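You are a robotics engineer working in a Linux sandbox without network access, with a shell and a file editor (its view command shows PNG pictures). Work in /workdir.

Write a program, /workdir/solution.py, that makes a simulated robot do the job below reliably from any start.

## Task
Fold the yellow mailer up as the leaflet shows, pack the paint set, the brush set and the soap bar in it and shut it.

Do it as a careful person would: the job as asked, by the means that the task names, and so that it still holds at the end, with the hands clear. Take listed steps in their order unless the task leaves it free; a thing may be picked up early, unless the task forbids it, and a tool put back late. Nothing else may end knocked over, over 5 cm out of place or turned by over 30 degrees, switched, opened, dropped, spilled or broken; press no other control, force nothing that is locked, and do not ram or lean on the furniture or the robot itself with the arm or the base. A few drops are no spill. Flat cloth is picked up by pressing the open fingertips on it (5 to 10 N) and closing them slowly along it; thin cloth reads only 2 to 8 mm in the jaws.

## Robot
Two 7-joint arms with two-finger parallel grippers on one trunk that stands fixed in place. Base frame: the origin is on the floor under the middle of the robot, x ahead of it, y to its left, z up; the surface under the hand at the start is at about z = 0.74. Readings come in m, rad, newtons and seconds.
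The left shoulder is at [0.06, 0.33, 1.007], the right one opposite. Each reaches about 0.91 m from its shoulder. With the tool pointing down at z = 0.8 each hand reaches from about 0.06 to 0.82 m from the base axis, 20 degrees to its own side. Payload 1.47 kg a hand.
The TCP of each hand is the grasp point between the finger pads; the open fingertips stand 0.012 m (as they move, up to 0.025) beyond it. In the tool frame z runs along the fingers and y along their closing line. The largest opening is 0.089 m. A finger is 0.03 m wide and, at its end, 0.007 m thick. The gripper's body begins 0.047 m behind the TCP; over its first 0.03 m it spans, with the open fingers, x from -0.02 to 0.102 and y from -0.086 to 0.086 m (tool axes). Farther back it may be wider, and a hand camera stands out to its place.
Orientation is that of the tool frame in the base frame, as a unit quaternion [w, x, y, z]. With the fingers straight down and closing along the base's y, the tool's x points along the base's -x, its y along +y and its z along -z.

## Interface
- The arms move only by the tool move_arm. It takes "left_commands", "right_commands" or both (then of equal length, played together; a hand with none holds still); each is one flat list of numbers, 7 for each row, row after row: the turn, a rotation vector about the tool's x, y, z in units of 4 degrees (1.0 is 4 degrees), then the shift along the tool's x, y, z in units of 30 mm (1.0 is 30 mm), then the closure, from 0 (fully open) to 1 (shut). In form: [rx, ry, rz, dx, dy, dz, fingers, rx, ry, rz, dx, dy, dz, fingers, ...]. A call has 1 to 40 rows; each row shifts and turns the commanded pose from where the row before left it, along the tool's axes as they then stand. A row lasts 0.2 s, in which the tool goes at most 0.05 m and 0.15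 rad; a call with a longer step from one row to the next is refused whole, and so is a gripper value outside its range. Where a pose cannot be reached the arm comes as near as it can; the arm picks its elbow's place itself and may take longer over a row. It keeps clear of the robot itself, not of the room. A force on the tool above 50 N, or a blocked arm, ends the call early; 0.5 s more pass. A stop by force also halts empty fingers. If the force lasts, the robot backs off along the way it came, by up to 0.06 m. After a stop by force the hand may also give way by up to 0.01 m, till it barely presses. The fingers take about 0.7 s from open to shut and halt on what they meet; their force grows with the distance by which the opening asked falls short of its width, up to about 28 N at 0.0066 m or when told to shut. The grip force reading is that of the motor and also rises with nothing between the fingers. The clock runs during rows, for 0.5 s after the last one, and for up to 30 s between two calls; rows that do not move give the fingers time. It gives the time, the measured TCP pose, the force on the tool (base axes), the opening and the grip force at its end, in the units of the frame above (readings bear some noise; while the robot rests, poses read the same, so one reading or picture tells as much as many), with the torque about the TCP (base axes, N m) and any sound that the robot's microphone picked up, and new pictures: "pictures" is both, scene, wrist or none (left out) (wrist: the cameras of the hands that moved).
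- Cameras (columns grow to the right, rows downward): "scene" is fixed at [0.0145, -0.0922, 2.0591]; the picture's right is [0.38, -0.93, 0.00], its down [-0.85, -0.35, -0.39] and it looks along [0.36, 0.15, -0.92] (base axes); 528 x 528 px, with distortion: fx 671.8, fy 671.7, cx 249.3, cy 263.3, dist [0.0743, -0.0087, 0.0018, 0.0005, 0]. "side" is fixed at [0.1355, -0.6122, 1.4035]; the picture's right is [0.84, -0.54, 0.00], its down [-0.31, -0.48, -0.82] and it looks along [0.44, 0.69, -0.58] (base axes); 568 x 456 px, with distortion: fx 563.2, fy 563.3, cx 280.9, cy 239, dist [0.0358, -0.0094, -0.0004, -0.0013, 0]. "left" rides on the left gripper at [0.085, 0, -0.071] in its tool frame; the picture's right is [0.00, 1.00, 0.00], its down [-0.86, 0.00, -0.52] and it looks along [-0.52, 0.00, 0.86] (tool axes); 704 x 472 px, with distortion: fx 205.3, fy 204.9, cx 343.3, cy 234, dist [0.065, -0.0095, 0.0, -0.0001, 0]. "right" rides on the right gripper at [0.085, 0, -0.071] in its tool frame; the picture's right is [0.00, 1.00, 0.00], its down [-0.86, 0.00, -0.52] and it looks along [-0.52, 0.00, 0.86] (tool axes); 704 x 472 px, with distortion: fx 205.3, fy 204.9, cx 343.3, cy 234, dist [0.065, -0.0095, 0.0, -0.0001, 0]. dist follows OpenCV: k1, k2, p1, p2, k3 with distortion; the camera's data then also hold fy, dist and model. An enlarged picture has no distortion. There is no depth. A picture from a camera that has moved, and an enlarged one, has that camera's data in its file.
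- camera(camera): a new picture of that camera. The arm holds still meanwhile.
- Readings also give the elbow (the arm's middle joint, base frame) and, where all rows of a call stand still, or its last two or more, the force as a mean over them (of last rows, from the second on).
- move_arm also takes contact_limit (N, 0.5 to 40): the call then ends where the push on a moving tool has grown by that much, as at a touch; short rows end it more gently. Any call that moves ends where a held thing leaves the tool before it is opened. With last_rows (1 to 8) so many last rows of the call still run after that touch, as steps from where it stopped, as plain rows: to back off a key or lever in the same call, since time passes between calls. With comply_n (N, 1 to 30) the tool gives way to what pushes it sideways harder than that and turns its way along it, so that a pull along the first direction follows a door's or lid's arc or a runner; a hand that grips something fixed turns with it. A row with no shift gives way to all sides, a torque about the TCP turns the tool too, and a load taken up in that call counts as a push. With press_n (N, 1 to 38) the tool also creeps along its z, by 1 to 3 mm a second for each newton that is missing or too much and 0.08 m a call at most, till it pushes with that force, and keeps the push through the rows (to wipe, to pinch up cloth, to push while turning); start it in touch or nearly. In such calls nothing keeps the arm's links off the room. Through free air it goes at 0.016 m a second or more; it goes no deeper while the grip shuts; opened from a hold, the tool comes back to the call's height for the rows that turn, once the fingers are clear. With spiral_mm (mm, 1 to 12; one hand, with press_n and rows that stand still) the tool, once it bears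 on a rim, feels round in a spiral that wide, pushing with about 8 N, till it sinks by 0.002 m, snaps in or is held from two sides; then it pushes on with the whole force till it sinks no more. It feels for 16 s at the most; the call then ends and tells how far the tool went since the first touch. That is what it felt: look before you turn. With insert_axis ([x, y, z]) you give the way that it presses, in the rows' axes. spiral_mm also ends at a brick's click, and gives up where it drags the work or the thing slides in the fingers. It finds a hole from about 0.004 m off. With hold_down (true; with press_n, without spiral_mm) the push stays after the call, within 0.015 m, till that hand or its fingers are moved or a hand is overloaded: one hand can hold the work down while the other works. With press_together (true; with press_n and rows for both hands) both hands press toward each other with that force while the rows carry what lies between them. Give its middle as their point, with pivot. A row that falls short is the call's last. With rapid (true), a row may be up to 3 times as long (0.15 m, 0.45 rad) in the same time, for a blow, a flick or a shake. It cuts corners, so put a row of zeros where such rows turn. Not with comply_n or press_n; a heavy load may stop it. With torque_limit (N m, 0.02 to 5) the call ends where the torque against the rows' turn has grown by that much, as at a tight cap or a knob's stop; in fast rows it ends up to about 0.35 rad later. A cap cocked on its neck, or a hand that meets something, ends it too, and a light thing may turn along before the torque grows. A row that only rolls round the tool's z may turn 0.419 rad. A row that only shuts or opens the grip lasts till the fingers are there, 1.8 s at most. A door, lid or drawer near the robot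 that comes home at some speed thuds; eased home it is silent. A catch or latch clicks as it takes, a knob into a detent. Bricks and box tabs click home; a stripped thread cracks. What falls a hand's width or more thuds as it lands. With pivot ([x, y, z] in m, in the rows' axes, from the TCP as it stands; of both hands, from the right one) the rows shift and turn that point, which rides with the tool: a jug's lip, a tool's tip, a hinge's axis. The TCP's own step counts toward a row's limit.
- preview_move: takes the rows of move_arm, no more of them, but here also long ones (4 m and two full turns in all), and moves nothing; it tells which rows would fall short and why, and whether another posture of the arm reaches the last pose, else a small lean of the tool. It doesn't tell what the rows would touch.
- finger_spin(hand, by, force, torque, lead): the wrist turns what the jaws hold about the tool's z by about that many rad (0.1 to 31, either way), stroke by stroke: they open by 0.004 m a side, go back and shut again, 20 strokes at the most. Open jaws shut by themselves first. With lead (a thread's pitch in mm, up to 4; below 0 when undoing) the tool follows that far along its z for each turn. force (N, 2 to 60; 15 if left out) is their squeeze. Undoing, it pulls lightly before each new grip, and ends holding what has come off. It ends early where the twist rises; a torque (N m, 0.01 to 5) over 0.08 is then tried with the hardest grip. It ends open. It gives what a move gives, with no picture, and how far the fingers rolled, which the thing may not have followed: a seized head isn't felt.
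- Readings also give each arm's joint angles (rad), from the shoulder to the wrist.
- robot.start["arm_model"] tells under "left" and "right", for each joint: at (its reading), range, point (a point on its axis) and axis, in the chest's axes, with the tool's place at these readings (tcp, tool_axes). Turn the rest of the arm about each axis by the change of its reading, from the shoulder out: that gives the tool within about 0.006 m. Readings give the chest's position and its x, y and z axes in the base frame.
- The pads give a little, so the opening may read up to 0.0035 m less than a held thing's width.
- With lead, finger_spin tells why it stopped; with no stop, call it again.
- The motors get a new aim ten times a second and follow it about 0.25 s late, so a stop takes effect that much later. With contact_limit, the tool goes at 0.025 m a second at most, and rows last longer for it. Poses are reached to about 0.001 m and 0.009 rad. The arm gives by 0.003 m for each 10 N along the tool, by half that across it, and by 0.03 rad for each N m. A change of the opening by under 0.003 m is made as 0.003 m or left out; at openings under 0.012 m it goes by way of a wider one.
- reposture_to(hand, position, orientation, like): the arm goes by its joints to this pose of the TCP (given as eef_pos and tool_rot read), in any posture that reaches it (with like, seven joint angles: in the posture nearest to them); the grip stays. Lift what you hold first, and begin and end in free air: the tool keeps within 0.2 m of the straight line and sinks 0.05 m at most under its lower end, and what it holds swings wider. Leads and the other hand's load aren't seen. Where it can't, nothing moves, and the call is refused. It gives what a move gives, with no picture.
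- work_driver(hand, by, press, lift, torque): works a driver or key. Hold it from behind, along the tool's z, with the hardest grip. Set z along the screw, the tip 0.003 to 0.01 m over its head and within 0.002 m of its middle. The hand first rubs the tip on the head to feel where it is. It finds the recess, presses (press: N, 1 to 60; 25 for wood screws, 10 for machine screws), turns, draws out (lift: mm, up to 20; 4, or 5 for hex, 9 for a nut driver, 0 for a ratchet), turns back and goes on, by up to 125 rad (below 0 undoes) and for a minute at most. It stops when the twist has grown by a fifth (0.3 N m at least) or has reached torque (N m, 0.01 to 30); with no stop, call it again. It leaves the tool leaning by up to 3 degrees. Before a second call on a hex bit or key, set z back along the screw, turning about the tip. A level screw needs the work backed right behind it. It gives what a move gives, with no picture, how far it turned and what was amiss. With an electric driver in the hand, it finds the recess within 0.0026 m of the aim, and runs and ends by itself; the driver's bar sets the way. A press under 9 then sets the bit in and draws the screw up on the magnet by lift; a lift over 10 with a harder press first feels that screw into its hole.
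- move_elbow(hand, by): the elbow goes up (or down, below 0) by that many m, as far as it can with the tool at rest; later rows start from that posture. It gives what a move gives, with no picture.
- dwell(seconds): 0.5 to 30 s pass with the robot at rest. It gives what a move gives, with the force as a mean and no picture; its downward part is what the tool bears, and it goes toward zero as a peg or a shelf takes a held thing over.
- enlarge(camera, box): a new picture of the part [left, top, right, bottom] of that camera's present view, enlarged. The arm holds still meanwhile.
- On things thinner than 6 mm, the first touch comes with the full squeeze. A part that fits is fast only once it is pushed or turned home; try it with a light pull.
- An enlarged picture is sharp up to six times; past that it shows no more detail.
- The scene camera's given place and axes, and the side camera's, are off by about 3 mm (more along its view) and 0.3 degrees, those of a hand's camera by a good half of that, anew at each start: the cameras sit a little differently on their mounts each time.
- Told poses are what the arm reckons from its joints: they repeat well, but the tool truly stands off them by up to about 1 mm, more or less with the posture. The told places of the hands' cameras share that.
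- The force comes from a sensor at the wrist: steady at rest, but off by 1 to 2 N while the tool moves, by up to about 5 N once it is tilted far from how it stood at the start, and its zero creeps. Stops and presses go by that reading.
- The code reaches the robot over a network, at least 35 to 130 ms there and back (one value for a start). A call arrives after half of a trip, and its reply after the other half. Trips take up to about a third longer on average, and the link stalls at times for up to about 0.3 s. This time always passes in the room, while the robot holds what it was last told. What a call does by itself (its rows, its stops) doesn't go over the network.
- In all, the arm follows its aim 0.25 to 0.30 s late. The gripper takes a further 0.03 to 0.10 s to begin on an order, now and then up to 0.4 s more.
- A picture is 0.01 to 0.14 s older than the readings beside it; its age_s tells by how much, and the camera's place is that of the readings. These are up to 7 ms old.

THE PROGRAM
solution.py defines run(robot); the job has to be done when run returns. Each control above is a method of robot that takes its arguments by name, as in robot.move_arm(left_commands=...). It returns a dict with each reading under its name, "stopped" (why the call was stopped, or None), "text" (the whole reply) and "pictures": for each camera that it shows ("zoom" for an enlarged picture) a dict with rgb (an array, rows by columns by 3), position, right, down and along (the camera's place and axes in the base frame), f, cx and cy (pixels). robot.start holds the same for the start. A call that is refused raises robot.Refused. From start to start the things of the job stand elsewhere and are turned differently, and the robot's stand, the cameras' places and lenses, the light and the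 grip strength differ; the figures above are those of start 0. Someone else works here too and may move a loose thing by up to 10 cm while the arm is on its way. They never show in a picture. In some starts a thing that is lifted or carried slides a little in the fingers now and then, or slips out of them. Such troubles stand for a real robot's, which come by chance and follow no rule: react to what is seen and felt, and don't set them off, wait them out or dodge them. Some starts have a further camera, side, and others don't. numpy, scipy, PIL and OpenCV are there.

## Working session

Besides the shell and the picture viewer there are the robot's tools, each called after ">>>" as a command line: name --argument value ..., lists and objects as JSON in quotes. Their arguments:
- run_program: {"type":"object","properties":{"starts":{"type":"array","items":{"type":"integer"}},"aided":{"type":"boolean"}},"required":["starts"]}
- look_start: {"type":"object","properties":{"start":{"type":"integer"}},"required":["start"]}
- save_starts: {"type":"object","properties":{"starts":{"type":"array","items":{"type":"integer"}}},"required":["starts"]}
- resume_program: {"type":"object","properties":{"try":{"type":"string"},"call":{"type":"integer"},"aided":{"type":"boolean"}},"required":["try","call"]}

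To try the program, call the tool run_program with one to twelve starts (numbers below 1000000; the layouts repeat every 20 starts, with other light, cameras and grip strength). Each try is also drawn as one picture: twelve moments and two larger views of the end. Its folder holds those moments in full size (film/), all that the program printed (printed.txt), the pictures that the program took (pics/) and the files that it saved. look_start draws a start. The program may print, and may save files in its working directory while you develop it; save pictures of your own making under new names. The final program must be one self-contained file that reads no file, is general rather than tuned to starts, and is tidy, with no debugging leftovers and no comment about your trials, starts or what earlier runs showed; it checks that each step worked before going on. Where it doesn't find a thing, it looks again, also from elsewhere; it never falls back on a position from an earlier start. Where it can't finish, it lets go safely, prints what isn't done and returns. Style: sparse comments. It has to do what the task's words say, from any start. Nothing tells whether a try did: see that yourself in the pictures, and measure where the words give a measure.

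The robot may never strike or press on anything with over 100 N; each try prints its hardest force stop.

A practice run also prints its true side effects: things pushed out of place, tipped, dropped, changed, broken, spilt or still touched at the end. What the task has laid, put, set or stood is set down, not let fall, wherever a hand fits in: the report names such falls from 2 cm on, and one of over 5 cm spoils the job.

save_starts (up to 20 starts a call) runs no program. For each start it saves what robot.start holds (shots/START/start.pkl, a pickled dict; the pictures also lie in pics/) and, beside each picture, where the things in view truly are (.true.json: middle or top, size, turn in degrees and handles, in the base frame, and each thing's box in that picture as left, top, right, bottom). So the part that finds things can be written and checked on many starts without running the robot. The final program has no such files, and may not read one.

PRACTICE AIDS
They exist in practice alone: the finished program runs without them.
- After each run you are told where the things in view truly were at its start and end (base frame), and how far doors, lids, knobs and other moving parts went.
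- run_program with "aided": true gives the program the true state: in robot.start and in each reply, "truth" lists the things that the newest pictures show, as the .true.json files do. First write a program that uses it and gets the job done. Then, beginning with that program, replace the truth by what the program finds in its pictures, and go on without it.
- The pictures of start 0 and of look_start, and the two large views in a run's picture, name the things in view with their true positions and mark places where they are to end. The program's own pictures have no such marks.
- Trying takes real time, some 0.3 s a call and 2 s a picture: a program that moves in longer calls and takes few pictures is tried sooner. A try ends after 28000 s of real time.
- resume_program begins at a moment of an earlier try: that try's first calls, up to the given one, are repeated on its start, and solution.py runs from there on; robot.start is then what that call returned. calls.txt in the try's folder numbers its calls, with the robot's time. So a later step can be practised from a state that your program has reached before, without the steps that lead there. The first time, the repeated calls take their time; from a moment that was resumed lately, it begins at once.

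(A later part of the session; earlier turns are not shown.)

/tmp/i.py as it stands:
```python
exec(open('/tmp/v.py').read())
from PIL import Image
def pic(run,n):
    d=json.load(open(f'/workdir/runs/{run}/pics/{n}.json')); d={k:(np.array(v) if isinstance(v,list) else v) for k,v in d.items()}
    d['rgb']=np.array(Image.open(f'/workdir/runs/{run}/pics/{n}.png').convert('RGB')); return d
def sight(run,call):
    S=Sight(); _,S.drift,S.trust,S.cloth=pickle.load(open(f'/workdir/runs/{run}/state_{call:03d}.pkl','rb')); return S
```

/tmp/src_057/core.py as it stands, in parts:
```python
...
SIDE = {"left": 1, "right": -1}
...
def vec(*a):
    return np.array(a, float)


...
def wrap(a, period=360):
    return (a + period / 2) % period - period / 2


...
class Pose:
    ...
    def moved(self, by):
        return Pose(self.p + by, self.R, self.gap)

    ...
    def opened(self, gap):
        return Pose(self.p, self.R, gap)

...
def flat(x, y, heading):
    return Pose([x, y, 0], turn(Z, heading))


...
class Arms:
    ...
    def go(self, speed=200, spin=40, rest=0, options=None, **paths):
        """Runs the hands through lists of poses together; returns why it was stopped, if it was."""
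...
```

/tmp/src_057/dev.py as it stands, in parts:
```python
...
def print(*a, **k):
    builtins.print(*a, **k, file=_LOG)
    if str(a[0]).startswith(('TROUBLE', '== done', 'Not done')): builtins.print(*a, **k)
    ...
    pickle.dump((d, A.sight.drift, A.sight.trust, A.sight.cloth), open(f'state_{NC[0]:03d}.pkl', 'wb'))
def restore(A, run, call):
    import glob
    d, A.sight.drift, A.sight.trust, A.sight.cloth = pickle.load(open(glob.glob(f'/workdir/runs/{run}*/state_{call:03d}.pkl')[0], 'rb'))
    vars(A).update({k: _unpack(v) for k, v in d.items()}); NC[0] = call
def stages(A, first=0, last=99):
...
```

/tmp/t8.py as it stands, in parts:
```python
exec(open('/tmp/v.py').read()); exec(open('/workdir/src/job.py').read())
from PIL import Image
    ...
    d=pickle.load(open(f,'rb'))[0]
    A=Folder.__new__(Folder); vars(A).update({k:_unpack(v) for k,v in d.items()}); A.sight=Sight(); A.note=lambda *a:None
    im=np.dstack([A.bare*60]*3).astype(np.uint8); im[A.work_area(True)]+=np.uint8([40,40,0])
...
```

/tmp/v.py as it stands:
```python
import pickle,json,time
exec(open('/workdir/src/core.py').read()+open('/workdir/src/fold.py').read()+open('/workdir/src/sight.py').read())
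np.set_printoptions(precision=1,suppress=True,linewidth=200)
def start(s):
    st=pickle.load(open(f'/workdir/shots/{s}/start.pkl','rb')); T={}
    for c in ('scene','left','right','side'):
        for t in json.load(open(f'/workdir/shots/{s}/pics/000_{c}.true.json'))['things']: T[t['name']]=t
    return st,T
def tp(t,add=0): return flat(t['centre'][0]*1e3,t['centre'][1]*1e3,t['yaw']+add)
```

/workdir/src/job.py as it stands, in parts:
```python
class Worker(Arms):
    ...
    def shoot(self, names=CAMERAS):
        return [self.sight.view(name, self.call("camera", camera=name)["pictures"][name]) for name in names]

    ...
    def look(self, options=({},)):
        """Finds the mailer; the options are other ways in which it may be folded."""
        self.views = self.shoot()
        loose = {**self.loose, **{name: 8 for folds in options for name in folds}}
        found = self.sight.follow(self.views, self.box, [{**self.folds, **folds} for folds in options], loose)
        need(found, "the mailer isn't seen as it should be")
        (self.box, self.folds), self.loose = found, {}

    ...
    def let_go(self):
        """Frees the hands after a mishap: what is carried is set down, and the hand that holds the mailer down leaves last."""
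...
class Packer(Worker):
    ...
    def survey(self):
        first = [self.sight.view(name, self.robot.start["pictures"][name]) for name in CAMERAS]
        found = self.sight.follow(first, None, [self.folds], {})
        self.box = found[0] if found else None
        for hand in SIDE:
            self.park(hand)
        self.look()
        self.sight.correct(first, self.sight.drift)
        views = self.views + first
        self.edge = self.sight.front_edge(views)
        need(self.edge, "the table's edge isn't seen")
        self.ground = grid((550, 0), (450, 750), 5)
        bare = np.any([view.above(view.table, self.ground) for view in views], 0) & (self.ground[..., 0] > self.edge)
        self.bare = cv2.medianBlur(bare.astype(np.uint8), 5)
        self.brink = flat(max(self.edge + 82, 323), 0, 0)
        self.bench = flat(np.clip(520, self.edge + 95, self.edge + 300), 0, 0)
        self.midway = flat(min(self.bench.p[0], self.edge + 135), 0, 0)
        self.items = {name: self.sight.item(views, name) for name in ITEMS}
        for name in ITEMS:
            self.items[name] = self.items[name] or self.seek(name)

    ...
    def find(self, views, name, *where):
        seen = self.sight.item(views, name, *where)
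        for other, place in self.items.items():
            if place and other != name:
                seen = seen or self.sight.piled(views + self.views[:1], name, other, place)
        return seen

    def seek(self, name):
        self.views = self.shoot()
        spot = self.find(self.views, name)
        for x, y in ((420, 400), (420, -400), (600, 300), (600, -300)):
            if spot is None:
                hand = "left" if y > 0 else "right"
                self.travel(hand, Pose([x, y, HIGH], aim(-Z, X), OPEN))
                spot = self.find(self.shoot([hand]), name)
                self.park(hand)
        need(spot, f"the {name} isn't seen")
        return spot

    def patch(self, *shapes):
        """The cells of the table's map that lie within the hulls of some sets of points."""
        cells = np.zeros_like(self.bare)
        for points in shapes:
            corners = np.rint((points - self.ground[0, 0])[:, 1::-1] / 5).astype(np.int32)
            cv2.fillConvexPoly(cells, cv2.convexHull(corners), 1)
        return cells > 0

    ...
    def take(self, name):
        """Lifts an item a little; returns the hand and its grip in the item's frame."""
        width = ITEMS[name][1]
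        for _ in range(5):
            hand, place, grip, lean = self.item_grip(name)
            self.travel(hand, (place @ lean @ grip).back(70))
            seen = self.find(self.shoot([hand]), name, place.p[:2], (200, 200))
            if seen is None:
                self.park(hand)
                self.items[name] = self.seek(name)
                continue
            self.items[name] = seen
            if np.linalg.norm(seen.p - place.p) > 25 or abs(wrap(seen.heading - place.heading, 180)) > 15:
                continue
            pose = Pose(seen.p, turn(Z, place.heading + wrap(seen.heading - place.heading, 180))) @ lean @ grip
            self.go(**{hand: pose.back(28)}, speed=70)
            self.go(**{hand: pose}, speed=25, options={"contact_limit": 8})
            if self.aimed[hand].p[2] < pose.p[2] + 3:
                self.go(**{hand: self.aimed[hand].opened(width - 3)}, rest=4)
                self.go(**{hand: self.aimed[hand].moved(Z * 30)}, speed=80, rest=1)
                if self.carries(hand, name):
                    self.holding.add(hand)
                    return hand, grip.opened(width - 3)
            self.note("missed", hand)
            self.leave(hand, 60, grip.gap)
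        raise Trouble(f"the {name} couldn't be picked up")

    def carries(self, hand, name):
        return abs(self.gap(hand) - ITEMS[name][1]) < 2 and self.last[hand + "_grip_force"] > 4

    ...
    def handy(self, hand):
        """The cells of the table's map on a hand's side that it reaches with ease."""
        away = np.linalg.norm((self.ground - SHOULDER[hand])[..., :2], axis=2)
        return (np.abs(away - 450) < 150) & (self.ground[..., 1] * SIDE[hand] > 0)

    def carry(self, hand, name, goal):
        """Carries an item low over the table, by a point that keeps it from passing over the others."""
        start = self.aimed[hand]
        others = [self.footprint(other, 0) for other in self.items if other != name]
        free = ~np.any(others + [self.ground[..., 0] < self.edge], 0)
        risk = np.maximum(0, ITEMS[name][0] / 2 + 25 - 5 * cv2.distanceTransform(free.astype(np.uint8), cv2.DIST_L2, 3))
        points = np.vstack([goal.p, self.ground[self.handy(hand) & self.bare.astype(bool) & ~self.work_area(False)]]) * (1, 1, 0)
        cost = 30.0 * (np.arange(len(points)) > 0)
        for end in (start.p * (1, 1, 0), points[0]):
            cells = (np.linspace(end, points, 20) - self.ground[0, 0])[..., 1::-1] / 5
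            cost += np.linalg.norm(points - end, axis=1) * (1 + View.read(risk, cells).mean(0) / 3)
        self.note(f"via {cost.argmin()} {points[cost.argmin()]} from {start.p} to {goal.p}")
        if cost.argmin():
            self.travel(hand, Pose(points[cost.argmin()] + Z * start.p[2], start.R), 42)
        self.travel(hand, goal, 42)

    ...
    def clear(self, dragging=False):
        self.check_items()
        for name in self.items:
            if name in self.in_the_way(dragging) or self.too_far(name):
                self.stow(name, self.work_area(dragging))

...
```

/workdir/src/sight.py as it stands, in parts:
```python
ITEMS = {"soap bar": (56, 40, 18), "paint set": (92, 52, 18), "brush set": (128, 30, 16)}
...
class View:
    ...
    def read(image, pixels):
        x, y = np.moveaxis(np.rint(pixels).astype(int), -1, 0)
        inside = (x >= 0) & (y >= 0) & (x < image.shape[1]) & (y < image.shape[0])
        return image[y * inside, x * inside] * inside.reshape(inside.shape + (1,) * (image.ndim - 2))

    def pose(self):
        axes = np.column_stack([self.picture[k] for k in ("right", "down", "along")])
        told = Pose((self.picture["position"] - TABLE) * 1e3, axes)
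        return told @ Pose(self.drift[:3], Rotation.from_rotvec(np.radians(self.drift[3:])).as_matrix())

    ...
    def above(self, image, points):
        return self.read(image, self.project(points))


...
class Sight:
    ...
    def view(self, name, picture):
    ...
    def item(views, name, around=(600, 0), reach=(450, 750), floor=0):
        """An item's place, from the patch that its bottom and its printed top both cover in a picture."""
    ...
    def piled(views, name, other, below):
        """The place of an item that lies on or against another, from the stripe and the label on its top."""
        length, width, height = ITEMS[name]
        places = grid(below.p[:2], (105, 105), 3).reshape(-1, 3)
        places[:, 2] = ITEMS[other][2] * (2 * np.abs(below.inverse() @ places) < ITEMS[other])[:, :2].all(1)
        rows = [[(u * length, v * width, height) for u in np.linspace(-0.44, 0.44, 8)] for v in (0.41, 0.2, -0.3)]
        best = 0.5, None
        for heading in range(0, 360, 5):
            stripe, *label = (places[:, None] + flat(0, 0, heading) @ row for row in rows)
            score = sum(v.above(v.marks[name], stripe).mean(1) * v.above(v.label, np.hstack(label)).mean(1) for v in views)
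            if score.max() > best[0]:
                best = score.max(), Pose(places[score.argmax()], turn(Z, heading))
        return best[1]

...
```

View /tmp/a.png

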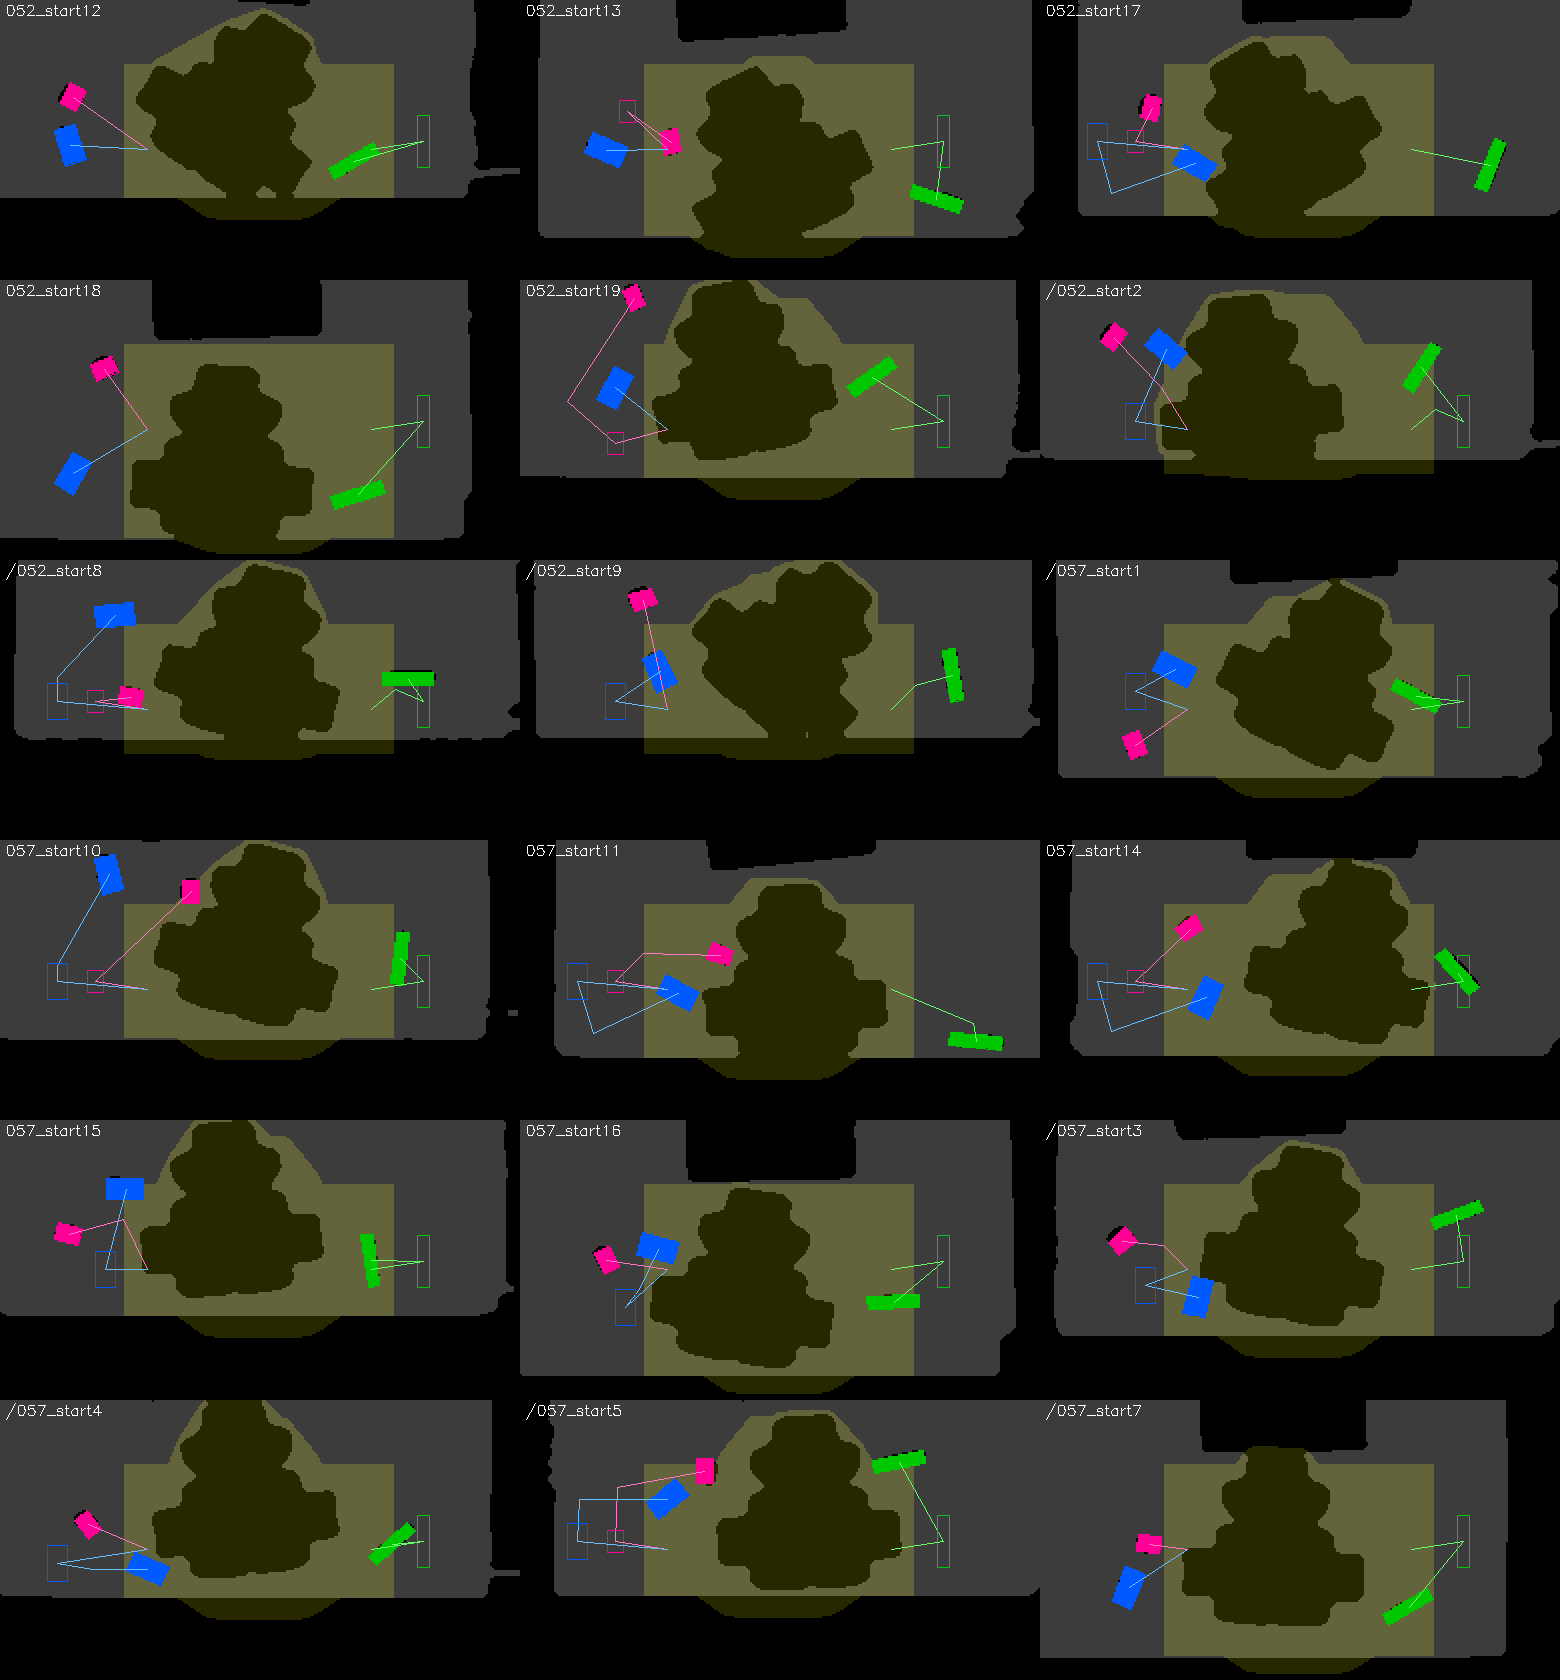

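```bash
cd /workdir && python3 - <<'E'
s=open('src/sight.py').read()
s=s.replace("best = 0.5, None","best = 0.25, None")
s=s.replace("score = sum(v.above(v.marks[name], stripe).mean(1) * v.above(v.label, np.hstack(label)).mean(1) for v in views)","score = sum((v.above(v.marks[name], stripe).mean(1) * v.above(v.label, np.hstack(label)).mean(1)) ** 2 for v in views)")
open('src/sight.py','w').write(s)
s=open('src/job.py').read()
s=s.replace('''        seen = self.sight.item(views, name, *where)
        for other, place in self.items.items():
            if place and other != name:
                seen = seen or self.sight.piled(views + self.views[:1], name, other, place)
''','''        seen = self.sight.item(views, name, *where)
        newest = {view.name: view for view in self.views + views}.values()
        for other, place in self.items.items():
            if place and other != name:
                seen = seen or self.sight.piled(newest, name, other, place)
''')
s=s.replace('''spot = self.find(self.shoot([hand]), name)''','''spot = self.find(self.shoot(["scene", hand]), name)''')
s=s.replace('''        free = ~np.any(others + [self.ground[..., 0] < self.edge], 0)
''','''        free = self.patch(self.ground[self.bare]) & ~np.any(others, 0)
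''')
s=s.replace("self.handy(hand) & self.bare.astype(bool) & ~self","self.handy(hand) & self.bare & ~self")
s=s.replace("self.bare = cv2.medianBlur(bare.astype(np.uint8), 5)","self.bare = cv2.medianBlur(bare.astype(np.uint8), 5) > 0")
s=s.replace("cells = np.zeros_like(self.bare)","cells = np.zeros(self.bare.shape, np.uint8)")
open('src/job.py','w').write(s)
E
sed -i 's/A.sight=Sight();/A.sight=Sight(); A.bare=A.bare>0;/' /tmp/t8.py; python3 /tmp/t8.py && python3 - <<'E'
exec(open('/tmp/i.py').read())
S=sight('057_start5',16)
V=lambda s:[S.view(n[4:],pic('057_start5',n)) for n in s.split()]
print(S.item(V('042_scene'),'soap bar'))
for s,name,o,ar in (('026_scene','soap bar','paint set',(626,279,-51)),('026_scene 047_left','soap bar','paint set',(626,279,-51)),('006_scene 007_left 008_right','brush set','paint set',(626,279,-51)),('006_scene 011_left','paint set','soap bar',(684,204,-9))):
    a=S.piled(V(s),name,o,flat(*ar)); print(s,name,a and vec(*a.p,wrap(a.heading,180)))
E
sed -i 's/^def restore(A, run, call):/def restore(A, run, call, fix=lambda A: setattr(A, "bare", A.bare > 0)):/; s/; NC\[0\] = call$/; NC[0] = call; fix(A)/' src/dev.py; grep -n "fix(A)" src/dev.py
cat <<'E' | ./mk
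def trial(A):
    restore(A,'057_start5',16); A.holding=set(); A.aimed={h:A.pose(h) for h in SIDE}
    A.let_go(); A.look(); A.clear(True); A.look(); A.shoot(); print([ (n,TR[n]['centre']) for n in ITEMS]); print('== done')
E
```

```text
<__main__.Pose object at 0x7f4df5acc750>
026_scene soap bar [602. 297.  18.   0.]
026_scene 047_left soap bar [605. 297.  18.  -5.]
006_scene 007_left 008_right brush set None
006_scene 011_left paint set [627. 285.   0. -55.]
76:    vars(A).update({k: _unpack(v) for k, v in d.items()}); NC[0] = call; fix(A)
```

>>> resume_program --try "057_start5" --call 16 --aided true

```text
start 5: the program ran to its end; ended at 123 s after 55 calls; force stops 0; side effects: none; picture: runs/058_start5/film.png
truly, at the start (base frame, m): yellow mailer middle [0.525, -0.076, 0.741], turned -88.0 degrees; paint set middle [0.626, 0.279, 0.749], turned -51.0 degrees; yellow mailer inside top [0.529, -0.076, 0.743], turned -88.0 degrees; brush set middle [0.714, -0.3, 0.748], turned -80.0 degrees; soap bar middle [0.684, 0.174, 0.749], turned -9.0 degrees; yellow mailer right front ear middle [0.438, -0.197, 0.741], turned to -0.0 degrees (shut 90.0, open 0.0); yellow mailer front wall middle [0.432, -0.08, 0.741], turned to 0.0 degrees (shut 90.0, open 0.0); yellow mailer right outer wall middle [0.53, -0.201, 0.741], turned to 0.0 degrees (shut 90.0, open 0.0); yellow mailer right wall top middle [0.532, -0.236, 0.741], turned to 0.0 degrees (shut 90.0, open 0.0); yellow mailer right inner wall middle [0.533, -0.27, 0.741], turned to 0.0 degrees (shut 90.0, open 0.0); napkin tray middle [0.6, 0.82, 0.755], turned -90.0 degrees; yellow mailer right back ear middle [0.621, -0.189, 0.741], turned to 0.0 degrees (shut 90.0, open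 0.0); yellow mailer left front ear middle [0.428, 0.037, 0.741], turned to -0.0 degrees (shut 90.0, open 0.0); yellow mailer back wall middle [0.618, -0.072, 0.741], turned to -0.0 degrees (shut 90.0, open 0.0); yellow mailer left outer wall middle [0.519, 0.049, 0.741], turned to 0.0 degrees (shut 90.0, open 0.0); yellow mailer left wall top middle [0.518, 0.084, 0.741], turned to 0.0 degrees (shut 90.0, open 0.0)
truly, at the end (base frame, m): yellow mailer middle [0.525, -0.076, 0.741], turned -88.0 degrees; paint set middle [0.522, 0.505, 0.749], turned 0.0 degrees; yellow mailer inside top [0.529, -0.076, 0.743], turned -88.0 degrees; brush set middle [0.522, -0.408, 0.748], turned 0.0 degrees; soap bar middle [0.518, 0.41, 0.749], turned 0.0 degrees; yellow mailer right inner wall middle [0.533, -0.27, 0.741], turned to 0.0 degrees (shut 90.0, open 0.0); yellow mailer right front ear middle [0.438, -0.197, 0.741], turned to -0.0 degrees (shut 90.0, open 0.0); yellow mailer right wall top middle [0.532, -0.236, 0.741], turned to 0.0 degrees (shut 90.0, open 0.0); yellow mailer right outer wall middle [0.53, -0.201, 0.741], turned to 0.0 degrees (shut 90.0, open 0.0); yellow mailer left inner wall middle [0.517, 0.118, 0.741], turned to 0.0 degrees (shut 90.0, open 0.0); yellow mailer right back ear middle [0.621, -0.189, 0.741], turned to 0.0 degrees (shut 90.0, open 0.0); yellow mailer front wall middle [0.432, -0.08, 0.741], turned to 0.0 degrees (shut 90.0, open 0.0); yellow mailer left wall top middle [0.518, 0.084, 0.741], turned to 0.0 degrees (shut 90.0, open 0.0); yellow mailer left front ear middle [0.428, 0.037, 0.741], turned to -0.0 degrees (shut 90.0, open 0.0); yellow mailer left outer wall middle [0.519, 0.049, 0.741], turned to 0.0 degrees (shut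 90.0, open 0.0)
truly, parts that move: yellow mailer right front ear turns from 90 (shut) to 0 (open) degrees: -0 at the start, -0 to -0 on the way, -0 at the end; yellow mailer front wall turns from 90 (shut) to 0 (open) degrees: 0 at the start, 0 to 0 on the way, 0 at the end; yellow mailer right outer wall turns from 90 (shut) to 0 (open) degrees: 0 at the start, 0 to 0 on the way, 0 at the end; yellow mailer right wall top turns from 90 (shut) to 0 (open) degrees: 0 at the start, 0 to 0 on the way, 0 at the end; yellow mailer right inner wall turns from 90 (shut) to 0 (open) degrees: 0 at the start, 0 to 0 on the way, 0 at the end; yellow mailer right back ear turns from 90 (shut) to 0 (open) degrees: 0 at the start, 0 to 0 on the way, 0 at the end; yellow mailer left front ear turns from 90 (shut) to 0 (open) degrees: -0 at the start, -0 to -0 on the way, -0 at the end; yellow mailer back wall turns from 90 (shut) to 0 (open) degrees: -0 at the start, -0 to -0 on the way, -0 at the end
== done
```

```bash
cd /workdir && dev/log 058 | tail -20; cat > /tmp/t9.py <<'E'
src=open('/tmp/v.py').read().replace("open('/workdir/src/sight.py').read()","open('/workdir/src/sight.py').read().replace('best = misfit, place','best = misfit, place; print(name,share(marked)[i],area[i],misfit,place.p)')")
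exec(src); exec(open('/tmp/i.py').read().split('\n',1)[1])
S=sight('057_start5',16)
S.item([S.view('scene',pic('057_start5','042_scene'))],'soap bar')
E
python3 /tmp/t9.py
```

```text
#### runs/058_start5
  MISHAP #16 l [538.9 379.9  42. ] g36.3 F[-0.1 -0.2  0.1] [ 0.2  0.3 -0.3  2.2  0.1  0.7 -0.2] r [ 400.2 -370.1  265.2] g88.9 F[-0.7  0.   0.2] [ 0.2 -0.4 -0.6  2.3  0.4  1.4  1.1]
   truly  soap bar [602. 294.  27.] paint set [626. 279.   9.] brush set [ 714. -300.    8.]
  look #26 0.92 [527.3 -75.    2.5] err [2.3 1.  0.5]  
   via 0 [520. 410.   0.] from [604.4 294.6  57. ] to [520. 410.  39.] #34
   down soap bar #37 l [ 15.1 483.9   8.3] g40.0 F[0.3 0.1 0.1]
   via 2183 [625. 485.   0.] from [624.4 279.7  39. ] to [520. 505.  39.] #46
   down paint set #50 l [ 18.2 579.5   6.9] g51.9 F[-0.2  0.2  0.7]
   via 0 [ 520. -410.    0.] from [ 714.4 -299.6   37. ] to [ 520. -410.   37.] #59
   down brush set #62 r [ -22.1 -332.6    4.7] g29.9 F[-0.7 -0.1  0.2]
  look #68 0.93 [527.4 -75.1   2.5] err [2.4 0.9 0.5]  
[('soap bar', [0.518, 0.41, 0.749]), ('paint set', [0.522, 0.505, 0.749]), ('brush set', [0.522, -0.408, 0.748])]
== done
soap bar 0.1814516129032258 0.9964285714285714 7.0 [612.8 298.5   0. ]
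```

```bash
cd /workdir && python3 - <<'E'
s=open('src/job.py').read()
old=s[s.index("            if self.aimed[hand].p[2] < pose.p[2] + 3:"):s.index('            self.note("missed", hand)')]
new='''            self.go(**{hand: self.aimed[hand].opened(width - 3)}, rest=4)
            self.go(**{hand: self.aimed[hand].moved(Z * 30)}, speed=80, rest=1)
            if self.carries(hand, name):
                self.holding.add(hand)
                return hand, grip.opened(width - 3)
'''
s=s.replace(old,new)
open('src/job.py','w').write(s)
E
echo "def trial(A): stages(A)" | ./mk; rm -rf /tmp/src_059; cp -r src /tmp/src_059
```

```text
(no output)
```

>>> run_program --starts '[25,28,29,32,33,38,20,22,26,37,39,21]' --aided true

```text
start 25: the program ran to its end; ended at 1108 s after 509 calls; force stops 0; side effects: none; picture: runs/059_start25/film.png
truly, at the start (base frame, m): yellow mailer middle [0.525, -0.076, 0.741], turned -88.0 degrees; paint set middle [0.626, 0.279, 0.749], turned -51.0 degrees; yellow mailer inside top [0.529, -0.076, 0.743], turned -88.0 degrees; brush set middle [0.714, -0.3, 0.748], turned -80.0 degrees; soap bar middle [0.684, 0.174, 0.749], turned -9.0 degrees; yellow mailer right front ear middle [0.438, -0.197, 0.741], turned to -0.0 degrees (shut 90.0, open 0.0); yellow mailer right wall top middle [0.532, -0.236, 0.741], turned to 0.0 degrees (shut 90.0, open 0.0); yellow mailer right outer wall middle [0.53, -0.201, 0.741], turned to 0.0 degrees (shut 90.0, open 0.0); yellow mailer right inner wall middle [0.533, -0.27, 0.741], turned to 0.0 degrees (shut 90.0, open 0.0); yellow mailer front wall middle [0.432, -0.08, 0.741], turned to 0.0 degrees (shut 90.0, open 0.0); yellow mailer right back ear middle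 [0.621, -0.189, 0.741], turned to 0.0 degrees (shut 90.0, open 0.0); yellow mailer left inner wall middle [0.517, 0.118, 0.741], turned to 0.0 degrees (shut 90.0, open 0.0); yellow mailer left wall top middle [0.518, 0.084, 0.741], turned to 0.0 degrees (shut 90.0, open 0.0); yellow mailer left front ear middle [0.428, 0.037, 0.741], turned to -0.0 degrees (shut 90.0, open 0.0); yellow mailer back wall middle [0.618, -0.072, 0.741], turned to -0.0 degrees (shut 90.0, open 0.0); yellow mailer left outer wall middle [0.519, 0.049, 0.741], turned to 0.0 degrees (shut 90.0, open 0.0)
truly, at the end (base frame, m): yellow mailer middle [0.509, 0.059, 0.742], turned -95.0 degrees; paint set middle [0.521, 0.506, 0.749], turned 0.0 degrees; yellow mailer inside top [0.513, 0.059, 0.743], turned -95.0 degrees; brush set middle [0.522, -0.41, 0.748], turned 0.0 degrees; soap bar middle [0.522, 0.411, 0.749], turned 0.0 degrees; yellow mailer left inner wall middle [0.526, 0.253, 0.742], turned to 0.6 degrees (shut 90.0, open 0.0); yellow mailer left front ear middle [0.473, 0.164, 0.777], turned to 65.4 degrees (shut 90.0, open 0.0); yellow mailer left wall top middle [0.523, 0.219, 0.742], turned to 0.7 degrees (shut 90.0, open 0.0); yellow mailer left lid wing middle [0.614, 0.156, 0.86], turned to -1.3 degrees (shut 90.0, open 0.0); yellow mailer left outer wall middle [0.52, 0.184, 0.741], turned to -0.0 degrees (shut 90.0, open 0.0); yellow mailer left back ear middle [0.563, 0.156, 0.777], turned to 66.3 degrees (shut 90.0, open 0.0); yellow mailer right inner wall middle [0.494, -0.098, 0.791], turned to 65.6 degrees (shut 90.0, open 0.0); yellow mailer right wall top middle [0.494, -0.098, 0.759], turned to 15.0 degrees (shut 90.0, open 0.0); yellow mailer front wall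 middle [0.439, 0.066, 0.772], turned to 75.4 degrees (shut 90.0, open 0.0); yellow mailer tuck flap middle [0.629, 0.048, 0.944], turned to 0.0 degrees (shut 90.0, open 0.0); yellow mailer right lid wing middle [0.595, -0.054, 0.86], turned to -1.3 degrees (shut 90.0, open 0.0)
truly, parts that move: yellow mailer right front ear turns from 90 (shut) to 0 (open) degrees: -0 at the start, -0.6 to 149.1 on the way, 82.2 at the end; yellow mailer right wall top turns from 90 (shut) to 0 (open) degrees: 0 at the start, -8.7 to 98 on the way, 15 at the end; yellow mailer right outer wall turns from 90 (shut) to 0 (open) degrees: 0 at the start, 0 to 92.1 on the way, 14.2 at the end; yellow mailer right inner wall turns from 90 (shut) to 0 (open) degrees: 0 at the start, 0 to 117.8 on the way, 65.6 at the end; yellow mailer front wall turns from 90 (shut) to 0 (open) degrees: 0 at the start, 0 to 134.6 on the way, 75.4 at the end; yellow mailer right back ear turns from 90 (shut) to 0 (open) degrees: 0 at the start, -1.3 to 151.8 on the way, 67.6 at the end; yellow mailer left inner wall turns from 90 (shut) to 0 (open) degrees: 0 at the start, 0 to 1.1 on the way, 0.6 at the end; yellow mailer left wall top turns from 90 (shut) to 0 (open) degrees: 0 at the start, 0 to 1.1 on the way, 0.7 at the end
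Not done roll the right wall over and lock it 509

start 28: the program ran to its end; ended at 850 s after 396 calls; force stops 0; side effects: none; picture: runs/059_start28/film.png
truly, at the start (base frame, m): yellow mailer middle [0.551, 0.031, 0.741], turned -104.0 degrees; paint set middle [0.732, 0.356, 0.749], turned -86.0 degrees; yellow mailer inside top [0.555, 0.03, 0.743], turned -104.0 degrees; brush set middle [0.573, -0.369, 0.748], turned -91.0 degrees; soap bar middle [0.529, 0.319, 0.749], turned 82.0 degrees; yellow mailer right inner wall middle [0.503, -0.157, 0.741], turned to 0.0 degrees (shut 90.0, open 0.0); yellow mailer right wall top middle [0.511, -0.124, 0.741], turned to 0.0 degrees (shut 90.0, open 0.0); yellow mailer right front ear middle [0.433, -0.06, 0.741], turned to -0.0 degrees (shut 90.0, open 0.0); yellow mailer right outer wall middle [0.52, -0.09, 0.741], turned to 0.0 degrees (shut 90.0, open 0.0); yellow mailer right back ear middle [0.611, -0.105, 0.741], turned to 0.0 degrees (shut 90.0, open 0.0); yellow mailer left front ear middle [0.491, 0.168, 0.741], turned to -0.0 degrees (shut 90.0, open 0.0); yellow mailer front wall middle [0.461, 0.054, 0.741], turned to 0.0 degrees (shut 90.0, open 0.0); yellow mailer left outer wall middle [0.581, 0.152, 0.741], turned to 0.0 degrees (shut 90.0, open 0.0); yellow mailer left wall top middle [0.59, 0.186, 0.741], turned to 0.0 degrees (shut 90.0, open 0.0); yellow mailer back wall middle [0.641, 0.008, 0.741], turned to -0.0 degrees (shut 90.0, open 0.0); yellow mailer left inner wall middle [0.598, 0.22, 0.741], turned to 0.0 degrees (shut 90.0, open 0.0)
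truly, at the end (base frame, m): yellow mailer middle [0.529, -0.001, 0.741], turned -90.0 degrees; paint set middle [0.519, 0.016, 0.752], turned 0.0 degrees; yellow mailer inside top [0.533, -0.001, 0.743], turned -90.0 degrees; brush set middle [0.518, -0.008, 0.769], turned -90.0 degrees; soap bar middle [0.521, -0.048, 0.752], turned 180.0 degrees; yellow mailer right wall top middle [0.529, -0.091, 0.805], turned to 90.3 degrees (shut 90.0, open 0.0); yellow mailer left wall top middle [0.529, 0.089, 0.804], turned to 93.1 degrees (shut 90.0, open 0.0); yellow mailer left front ear middle [0.494, 0.089, 0.772], turned to 89.5 degrees (shut 90.0, open 0.0); yellow mailer right outer wall middle [0.529, -0.095, 0.773], turned to 89.6 degrees (shut 90.0, open 0.0); yellow mailer left outer wall middle [0.529, 0.092, 0.773], turned to 89.6 degrees (shut 90.0, open 0.0); yellow mailer right lid wing middle [0.529, -0.084, 0.779], turned to 89.0 degrees (shut 90.0, open 0.0); yellow mailer right inner wall middle [0.529, -0.088, 0.773], turned to 89.0 degrees (shut 90.0, open 0.0); yellow mailer left lid wing middle [0.529, 0.081, 0.779], turned to 89.0 degrees (shut 90.0, open 0.0); yellow mailer left inner wall middle [0.529, 0.085, 0.773], turned to 86.2 degrees (shut 90.0, open 0.0); yellow mailer right back ear middle [0.562, -0.091, 0.771], turned to 89.6 degrees (shut 90.0, open 0.0); yellow mailer left back ear middle [0.562, 0.089, 0.771], turned to 89.6 degrees (shut 90.0, open 0.0)
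truly, parts that move: yellow mailer right inner wall turns from 90 (shut) to 0 (open) degrees: 0 at the start, 0 to 108.7 on the way, 89 at the end; yellow mailer right wall top turns from 90 (shut) to 0 (open) degrees: 0 at the start, -0.1 to 98.1 on the way, 90.3 at the end; yellow mailer right front ear turns from 90 (shut) to 0 (open) degrees: -0 at the start, -0.4 to 149 on the way, 89.5 at the end; yellow mailer right outer wall turns from 90 (shut) to 0 (open) degrees: 0 at the start, 0 to 92.1 on the way, 89.6 at the end; yellow mailer right back ear turns from 90 (shut) to 0 (open) degrees: 0 at the start, -1.3 to 151.6 on the way, 89.6 at the end; yellow mailer left front ear turns from 90 (shut) to 0 (open) degrees: -0 at the start, -0.4 to 150.4 on the way, 89.5 at the end; yellow mailer front wall turns from 90 (shut) to 0 (open) degrees: 0 at the start, 0 to 134.5 on the way, 89.3 at the end; yellow mailer left outer wall turns from 90 (shut) to 0 (open) degrees: 0 at the start, 0 to 90.4 on the way, 89.6 at the end
== done 396 mishaps ['#25 stopped in row 6 (left hand): the held thing left ']

start 29: the program ran to its end; ended at 1205 s after 583 calls; force stops 0; side effects: paint set was let fall 5 cm into its place; picture: runs/059_start29/film.png
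truly, at the start (base frame, m): yellow mailer middle [0.59, 0.009, 0.741], turned -129.0 degrees; paint set middle [0.59, 0.293, 0.749], turned 24.0 degrees; yellow mailer inside top [0.593, 0.006, 0.743], turned -129.0 degrees; brush set middle [0.58, -0.431, 0.748], turned 9.0 degrees; soap bar middle [0.772, 0.337, 0.749], turned 107.0 degrees; yellow mailer left front ear middle [0.594, 0.158, 0.741], turned to -0.0 degrees (shut 90.0, open 0.0); yellow mailer front wall middle [0.519, 0.068, 0.741], turned to 0.0 degrees (shut 90.0, open 0.0); yellow mailer right inner wall middle [0.467, -0.141, 0.741], turned to 0.0 degrees (shut 90.0, open 0.0); yellow mailer right wall top middle [0.489, -0.115, 0.741], turned to 0.0 degrees (shut 90.0, open 0.0); yellow mailer right outer wall middle [0.511, -0.088, 0.741], turned to 0.0 degrees (shut 90.0, open 0.0); yellow mailer left outer wall middle [0.67, 0.106, 0.741], turned to 0.0 degrees (shut 90.0, open 0.0); yellow mailer left wall top middle [0.692, 0.132, 0.741], turned to 0.0 degrees (shut 90.0, open 0.0); yellow mailer right front ear middle [0.445, -0.023, 0.741], turned to -0.0 degrees (shut 90.0, open 0.0); yellow mailer right back ear middle [0.587, -0.14, 0.741], turned to 0.0 degrees (shut 90.0, open 0.0); yellow mailer left inner wall middle [0.714, 0.159, 0.741], turned to 0.0 degrees (shut 90.0, open 0.0); yellow mailer right lid wing middle [0.667, -0.19, 0.741], turned to 0.0 degrees (shut 90.0, open 0.0)
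truly, at the end (base frame, m): yellow mailer middle [0.523, -0.001, 0.741], turned -89.0 degrees; paint set middle [0.528, 0.011, 0.752], turned -178.0 degrees; yellow mailer inside top [0.527, -0.001, 0.743], turned -89.0 degrees; brush set middle [0.58, -0.431, 0.748], turned 9.0 degrees; soap bar middle [0.519, -0.036, 0.752], turned 2.0 degrees; yellow mailer right lid wing middle [0.589, -0.105, 0.865], turned to 0.1 degrees (shut 90.0, open 0.0); yellow mailer left lid wing middle [0.588, 0.105, 0.865], turned to -1.0 degrees (shut 90.0, open 0.0); yellow mailer right wall top middle [0.524, -0.091, 0.804], turned to 93.1 degrees (shut 90.0, open 0.0); yellow mailer left wall top middle [0.523, 0.09, 0.804], turned to 92.7 degrees (shut 90.0, open 0.0); yellow mailer right front ear middle [0.49, -0.091, 0.772], turned to 89.5 degrees (shut 90.0, open 0.0); yellow mailer left front ear middle [0.488, 0.089, 0.772], turned to 89.5 degrees (shut 90.0, open 0.0); yellow mailer right outer wall middle [0.524, -0.094, 0.773], turned to 89.6 degrees (shut 90.0, open 0.0); yellow mailer left outer wall middle [0.522, 0.093, 0.773], turned to 89.6 degrees (shut 90.0, open 0.0); yellow mailer right inner wall middle [0.524, -0.087, 0.773], turned to 86.3 degrees (shut 90.0, open 0.0); yellow mailer left inner wall middle [0.523, 0.086, 0.773], turned to 86.6 degrees (shut 90.0, open 0.0); yellow mailer right back ear middle [0.559, -0.09, 0.772], turned to 89.5 degrees (shut 90.0, open 0.0)
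truly, parts that move: yellow mailer left front ear turns from 90 (shut) to 0 (open) degrees: -0 at the start, -0.7 to 149.2 on the way, 89.5 at the end; yellow mailer front wall turns from 90 (shut) to 0 (open) degrees: 0 at the start, 0 to 134.7 on the way, 89.4 at the end; yellow mailer right inner wall turns from 90 (shut) to 0 (open) degrees: 0 at the start, 0 to 109.4 on the way, 86.3 at the end; yellow mailer right wall top turns from 90 (shut) to 0 (open) degrees: 0 at the start, -0.1 to 97.9 on the way, 93.1 at the end; yellow mailer right outer wall turns from 90 (shut) to 0 (open) degrees: 0 at the start, 0 to 92.3 on the way, 89.6 at the end; yellow mailer left outer wall turns from 90 (shut) to 0 (open) degrees: 0 at the start, 0 to 90.4 on the way, 89.6 at the end; yellow mailer left wall top turns from 90 (shut) to 0 (open) degrees: 0 at the start, -0.1 to 98.4 on the way, 92.7 at the end; yellow mailer right front ear turns from 90 (shut) to 0 (open) degrees: -0 at the start, -0.7 to 149.5 on the way, 89.5 at the end
Not done pack the paint set 583

start 32: the program ran to its end; ended at 798 s after 365 calls; force stops 0; side effects: none; picture: runs/059_start32/film.png
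truly, at the start (base frame, m): yellow mailer middle [0.544, 0.091, 0.741], turned -122.0 degrees; paint set middle [0.507, 0.473, 0.749], turned 18.0 degrees; yellow mailer inside top [0.548, 0.089, 0.743], turned -122.0 degrees; brush set middle [0.47, -0.236, 0.748], turned 122.0 degrees; soap bar middle [0.627, 0.465, 0.749], turned -31.0 degrees; yellow mailer right inner wall middle [0.442, -0.073, 0.741], turned to 0.0 degrees (shut 90.0, open 0.0); yellow mailer right wall top middle [0.46, -0.044, 0.741], turned to 0.0 degrees (shut 90.0, open 0.0); yellow mailer right front ear middle [0.404, 0.04, 0.741], turned to -0.0 degrees (shut 90.0, open 0.0); yellow mailer right outer wall middle [0.478, -0.015, 0.741], turned to 0.0 degrees (shut 90.0, open 0.0); yellow mailer right back ear middle [0.56, -0.057, 0.741], turned to 0.0 degrees (shut 90.0, open 0.0); yellow mailer front wall middle [0.466, 0.14, 0.741], turned to 0.0 degrees (shut 90.0, open 0.0); yellow mailer left front ear middle [0.528, 0.24, 0.741], turned to -0.0 degrees (shut 90.0, open 0.0); yellow mailer back wall middle [0.623, 0.042, 0.741], turned to -0.0 degrees (shut 90.0, open 0.0); yellow mailer left inner wall middle [0.647, 0.256, 0.741], turned to 0.0 degrees (shut 90.0, open 0.0); yellow mailer right lid wing middle [0.646, -0.096, 0.741], turned to 0.0 degrees (shut 90.0, open 0.0); yellow mailer left wall top middle [0.629, 0.227, 0.741], turned to 0.0 degrees (shut 90.0, open 0.0)
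truly, at the end (base frame, m): yellow mailer middle [0.528, 0.0, 0.741], turned -89.0 degrees; paint set middle [0.53, 0.018, 0.752], turned -179.0 degrees; yellow mailer inside top [0.532, 0.0, 0.743], turned -89.0 degrees; brush set middle [0.516, -0.004, 0.769], turned 91.0 degrees; soap bar middle [0.523, -0.045, 0.752], turned -180.0 degrees; yellow mailer left wall top middle [0.526, 0.09, 0.804], turned to 93.0 degrees (shut 90.0, open 0.0); yellow mailer right wall top middle [0.53, -0.09, 0.804], turned to 92.8 degrees (shut 90.0, open 0.0); yellow mailer right front ear middle [0.495, -0.091, 0.772], turned to 89.5 degrees (shut 90.0, open 0.0); yellow mailer left front ear middle [0.491, 0.089, 0.772], turned to 89.5 degrees (shut 90.0, open 0.0); yellow mailer left outer wall middle [0.526, 0.094, 0.773], turned to 89.6 degrees (shut 90.0, open 0.0); yellow mailer right outer wall middle [0.53, -0.093, 0.773], turned to 89.6 degrees (shut 90.0, open 0.0); yellow mailer left lid wing middle [0.526, 0.083, 0.779], turned to 89.0 degrees (shut 90.0, open 0.0); yellow mailer left inner wall middle [0.526, 0.086, 0.773], turned to 86.3 degrees (shut 90.0, open 0.0); yellow mailer right lid wing middle [0.53, -0.082, 0.779], turned to 89.0 degrees (shut 90.0, open 0.0); yellow mailer right inner wall middle [0.529, -0.086, 0.773], turned to 86.6 degrees (shut 90.0, open 0.0); yellow mailer left back ear middle [0.559, 0.091, 0.771], turned to 89.6 degrees (shut 90.0, open 0.0)
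truly, parts that move: yellow mailer right inner wall turns from 90 (shut) to 0 (open) degrees: 0 at the start, 0 to 109.5 on the way, 86.6 at the end; yellow mailer right wall top turns from 90 (shut) to 0 (open) degrees: 0 at the start, -0.1 to 98.2 on the way, 92.8 at the end; yellow mailer right front ear turns from 90 (shut) to 0 (open) degrees: -0 at the start, -0.4 to 149.9 on the way, 89.5 at the end; yellow mailer right outer wall turns from 90 (shut) to 0 (open) degrees: 0 at the start, 0 to 91.9 on the way, 89.6 at the end; yellow mailer right back ear turns from 90 (shut) to 0 (open) degrees: 0 at the start, -1.2 to 151.4 on the way, 89.6 at the end; yellow mailer front wall turns from 90 (shut) to 0 (open) degrees: 0 at the start, 0 to 134.4 on the way, 89.4 at the end; yellow mailer left front ear turns from 90 (shut) to 0 (open) degrees: -0 at the start, -0.4 to 148.6 on the way, 89.5 at the end; yellow mailer back wall turns from 90 (shut) to 0 (open) degrees: -0 at the start, -0 to 136.1 on the way, 90.9 at the end
== done 365 mishaps []

start 33: the program ran to its end; ended at 887 s after 408 calls; force stops 0; side effects: none; picture: runs/059_start33/film.png
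truly, at the start (base frame, m): yellow mailer middle [0.402, -0.009, 0.741], turned -65.0 degrees; paint set middle [0.495, 0.432, 0.749], turned 66.0 degrees; yellow mailer inside top [0.406, -0.007, 0.743], turned -65.0 degrees; brush set middle [0.376, -0.388, 0.748], turned -108.0 degrees; soap bar middle [0.515, 0.271, 0.749], turned -168.0 degrees; yellow mailer right outer wall middle [0.455, -0.122, 0.741], turned to 0.0 degrees (shut 90.0, open 0.0); yellow mailer right wall top middle [0.47, -0.153, 0.741], turned to 0.0 degrees (shut 90.0, open 0.0); yellow mailer right inner wall middle [0.485, -0.184, 0.741], turned to 0.0 degrees (shut 90.0, open 0.0); yellow mailer right front ear middle [0.369, -0.154, 0.741], turned to -0.0 degrees (shut 90.0, open 0.0); yellow mailer right back ear middle [0.535, -0.076, 0.741], turned to 0.0 degrees (shut 90.0, open 0.0); yellow mailer left inner wall middle [0.319, 0.167, 0.741], turned to 0.0 degrees (shut 90.0, open 0.0); yellow mailer left back ear middle [0.435, 0.137, 0.741], turned to 0.0 degrees (shut 90.0, open 0.0); yellow mailer left wall top middle [0.334, 0.136, 0.741], turned to 0.0 degrees (shut 90.0, open 0.0); yellow mailer front wall middle [0.318, -0.048, 0.741], turned to 0.0 degrees (shut 90.0, open 0.0); yellow mailer back wall middle [0.486, 0.031, 0.741], turned to -0.0 degrees (shut 90.0, open 0.0); yellow mailer left outer wall middle [0.349, 0.105, 0.741], turned to 0.0 degrees (shut 90.0, open 0.0)
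truly, at the end (base frame, m): yellow mailer middle [0.528, 0.001, 0.741], turned -90.0 degrees; paint set middle [0.526, 0.02, 0.752], turned 180.0 degrees; soap bar middle [0.519, -0.043, 0.752], turned -1.0 degrees; yellow mailer left wall top middle [0.528, 0.091, 0.804], turned to 92.9 degrees (shut 90.0, open 0.0); yellow mailer right wall top middle [0.527, -0.089, 0.804], turned to 91.2 degrees (shut 90.0, open 0.0); yellow mailer left front ear middle [0.494, 0.091, 0.772], turned to 89.5 degrees (shut 90.0, open 0.0); yellow mailer right front ear middle [0.493, -0.089, 0.772], turned to 89.5 degrees (shut 90.0, open 0.0); yellow mailer left outer wall middle [0.528, 0.095, 0.773], turned to 89.6 degrees (shut 90.0, open 0.0); yellow mailer right outer wall middle [0.527, -0.092, 0.773], turned to 89.6 degrees (shut 90.0, open 0.0); yellow mailer left lid wing middle [0.528, 0.084, 0.779], turned to 89.0 degrees (shut 90.0, open 0.0); yellow mailer left inner wall middle [0.528, 0.088, 0.773], turned to 86.4 degrees (shut 90.0, open 0.0); yellow mailer right lid wing middle [0.528, -0.081, 0.779], turned to 89.0 degrees (shut 90.0, open 0.0); yellow mailer right inner wall middle [0.528, -0.085, 0.773], turned to 88.2 degrees (shut 90.0, open 0.0); yellow mailer left back ear middle [0.561, 0.091, 0.771], turned to 89.6 degrees (shut 90.0, open 0.0)
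truly, parts that move: yellow mailer right outer wall turns from 90 (shut) to 0 (open) degrees: 0 at the start, 0 to 93.1 on the way, 89.6 at the end; yellow mailer right wall top turns from 90 (shut) to 0 (open) degrees: 0 at the start, -0.1 to 98.5 on the way, 91.2 at the end; yellow mailer right inner wall turns from 90 (shut) to 0 (open) degrees: 0 at the start, 0 to 110.4 on the way, 88.2 at the end; yellow mailer right front ear turns from 90 (shut) to 0 (open) degrees: -0 at the start, -0.1 to 150.1 on the way, 89.5 at the end; yellow mailer right back ear turns from 90 (shut) to 0 (open) degrees: 0 at the start, -1.3 to 152.3 on the way, 89.6 at the end; yellow mailer left inner wall turns from 90 (shut) to 0 (open) degrees: 0 at the start, 0 to 108.8 on the way, 86.4 at the end; yellow mailer left back ear turns from 90 (shut) to 0 (open) degrees: 0 at the start, -1.2 to 151.7 on the way, 89.6 at the end; yellow mailer left wall top turns from 90 (shut) to 0 (open) degrees: 0 at the start, -0.1 to 98.4 on the way, 92.9 at the end
== done 408 mishaps []

start 38: the program ran to its end; ended at 960 s after 442 calls; force stops 0; side effects: none; picture: runs/059_start38/film.png
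truly, at the start (base frame, m): yellow mailer middle [0.354, 0.093, 0.741], turned -93.0 degrees; paint set middle [0.39, 0.465, 0.749], turned 149.0 degrees; yellow mailer inside top [0.358, 0.093, 0.743], turned -93.0 degrees; brush set middle [0.336, -0.245, 0.748], turned -72.0 degrees; soap bar middle [0.651, 0.383, 0.749], turned 110.0 degrees; yellow mailer right lid wing middle [0.534, -0.021, 0.741], turned to 0.0 degrees (shut 90.0, open 0.0); yellow mailer right back ear middle [0.44, -0.028, 0.741], turned to 0.0 degrees (shut 90.0, open 0.0); yellow mailer lid middle [0.538, 0.084, 0.741], turned to -0.0 degrees (shut 90.0, open 0.0); yellow mailer back wall middle [0.447, 0.089, 0.741], turned to -0.0 degrees (shut 90.0, open 0.0); yellow mailer right outer wall middle [0.348, -0.032, 0.741], turned to 0.0 degrees (shut 90.0, open 0.0); yellow mailer left inner wall middle [0.363, 0.287, 0.741], turned to 0.0 degrees (shut 90.0, open 0.0); yellow mailer right wall top middle [0.346, -0.066, 0.741], turned to 0.0 degrees (shut 90.0, open 0.0); yellow mailer tuck flap middle [0.626, 0.08, 0.741], turned to -0.0 degrees (shut 90.0, open 0.0); yellow mailer right inner wall middle [0.344, -0.101, 0.741], turned to 0.0 degrees (shut 90.0, open 0.0); yellow mailer left wall top middle [0.362, 0.253, 0.741], turned to 0.0 degrees (shut 90.0, open 0.0); yellow mailer left back ear middle [0.451, 0.206, 0.741], turned to 0.0 degrees (shut 90.0, open 0.0)
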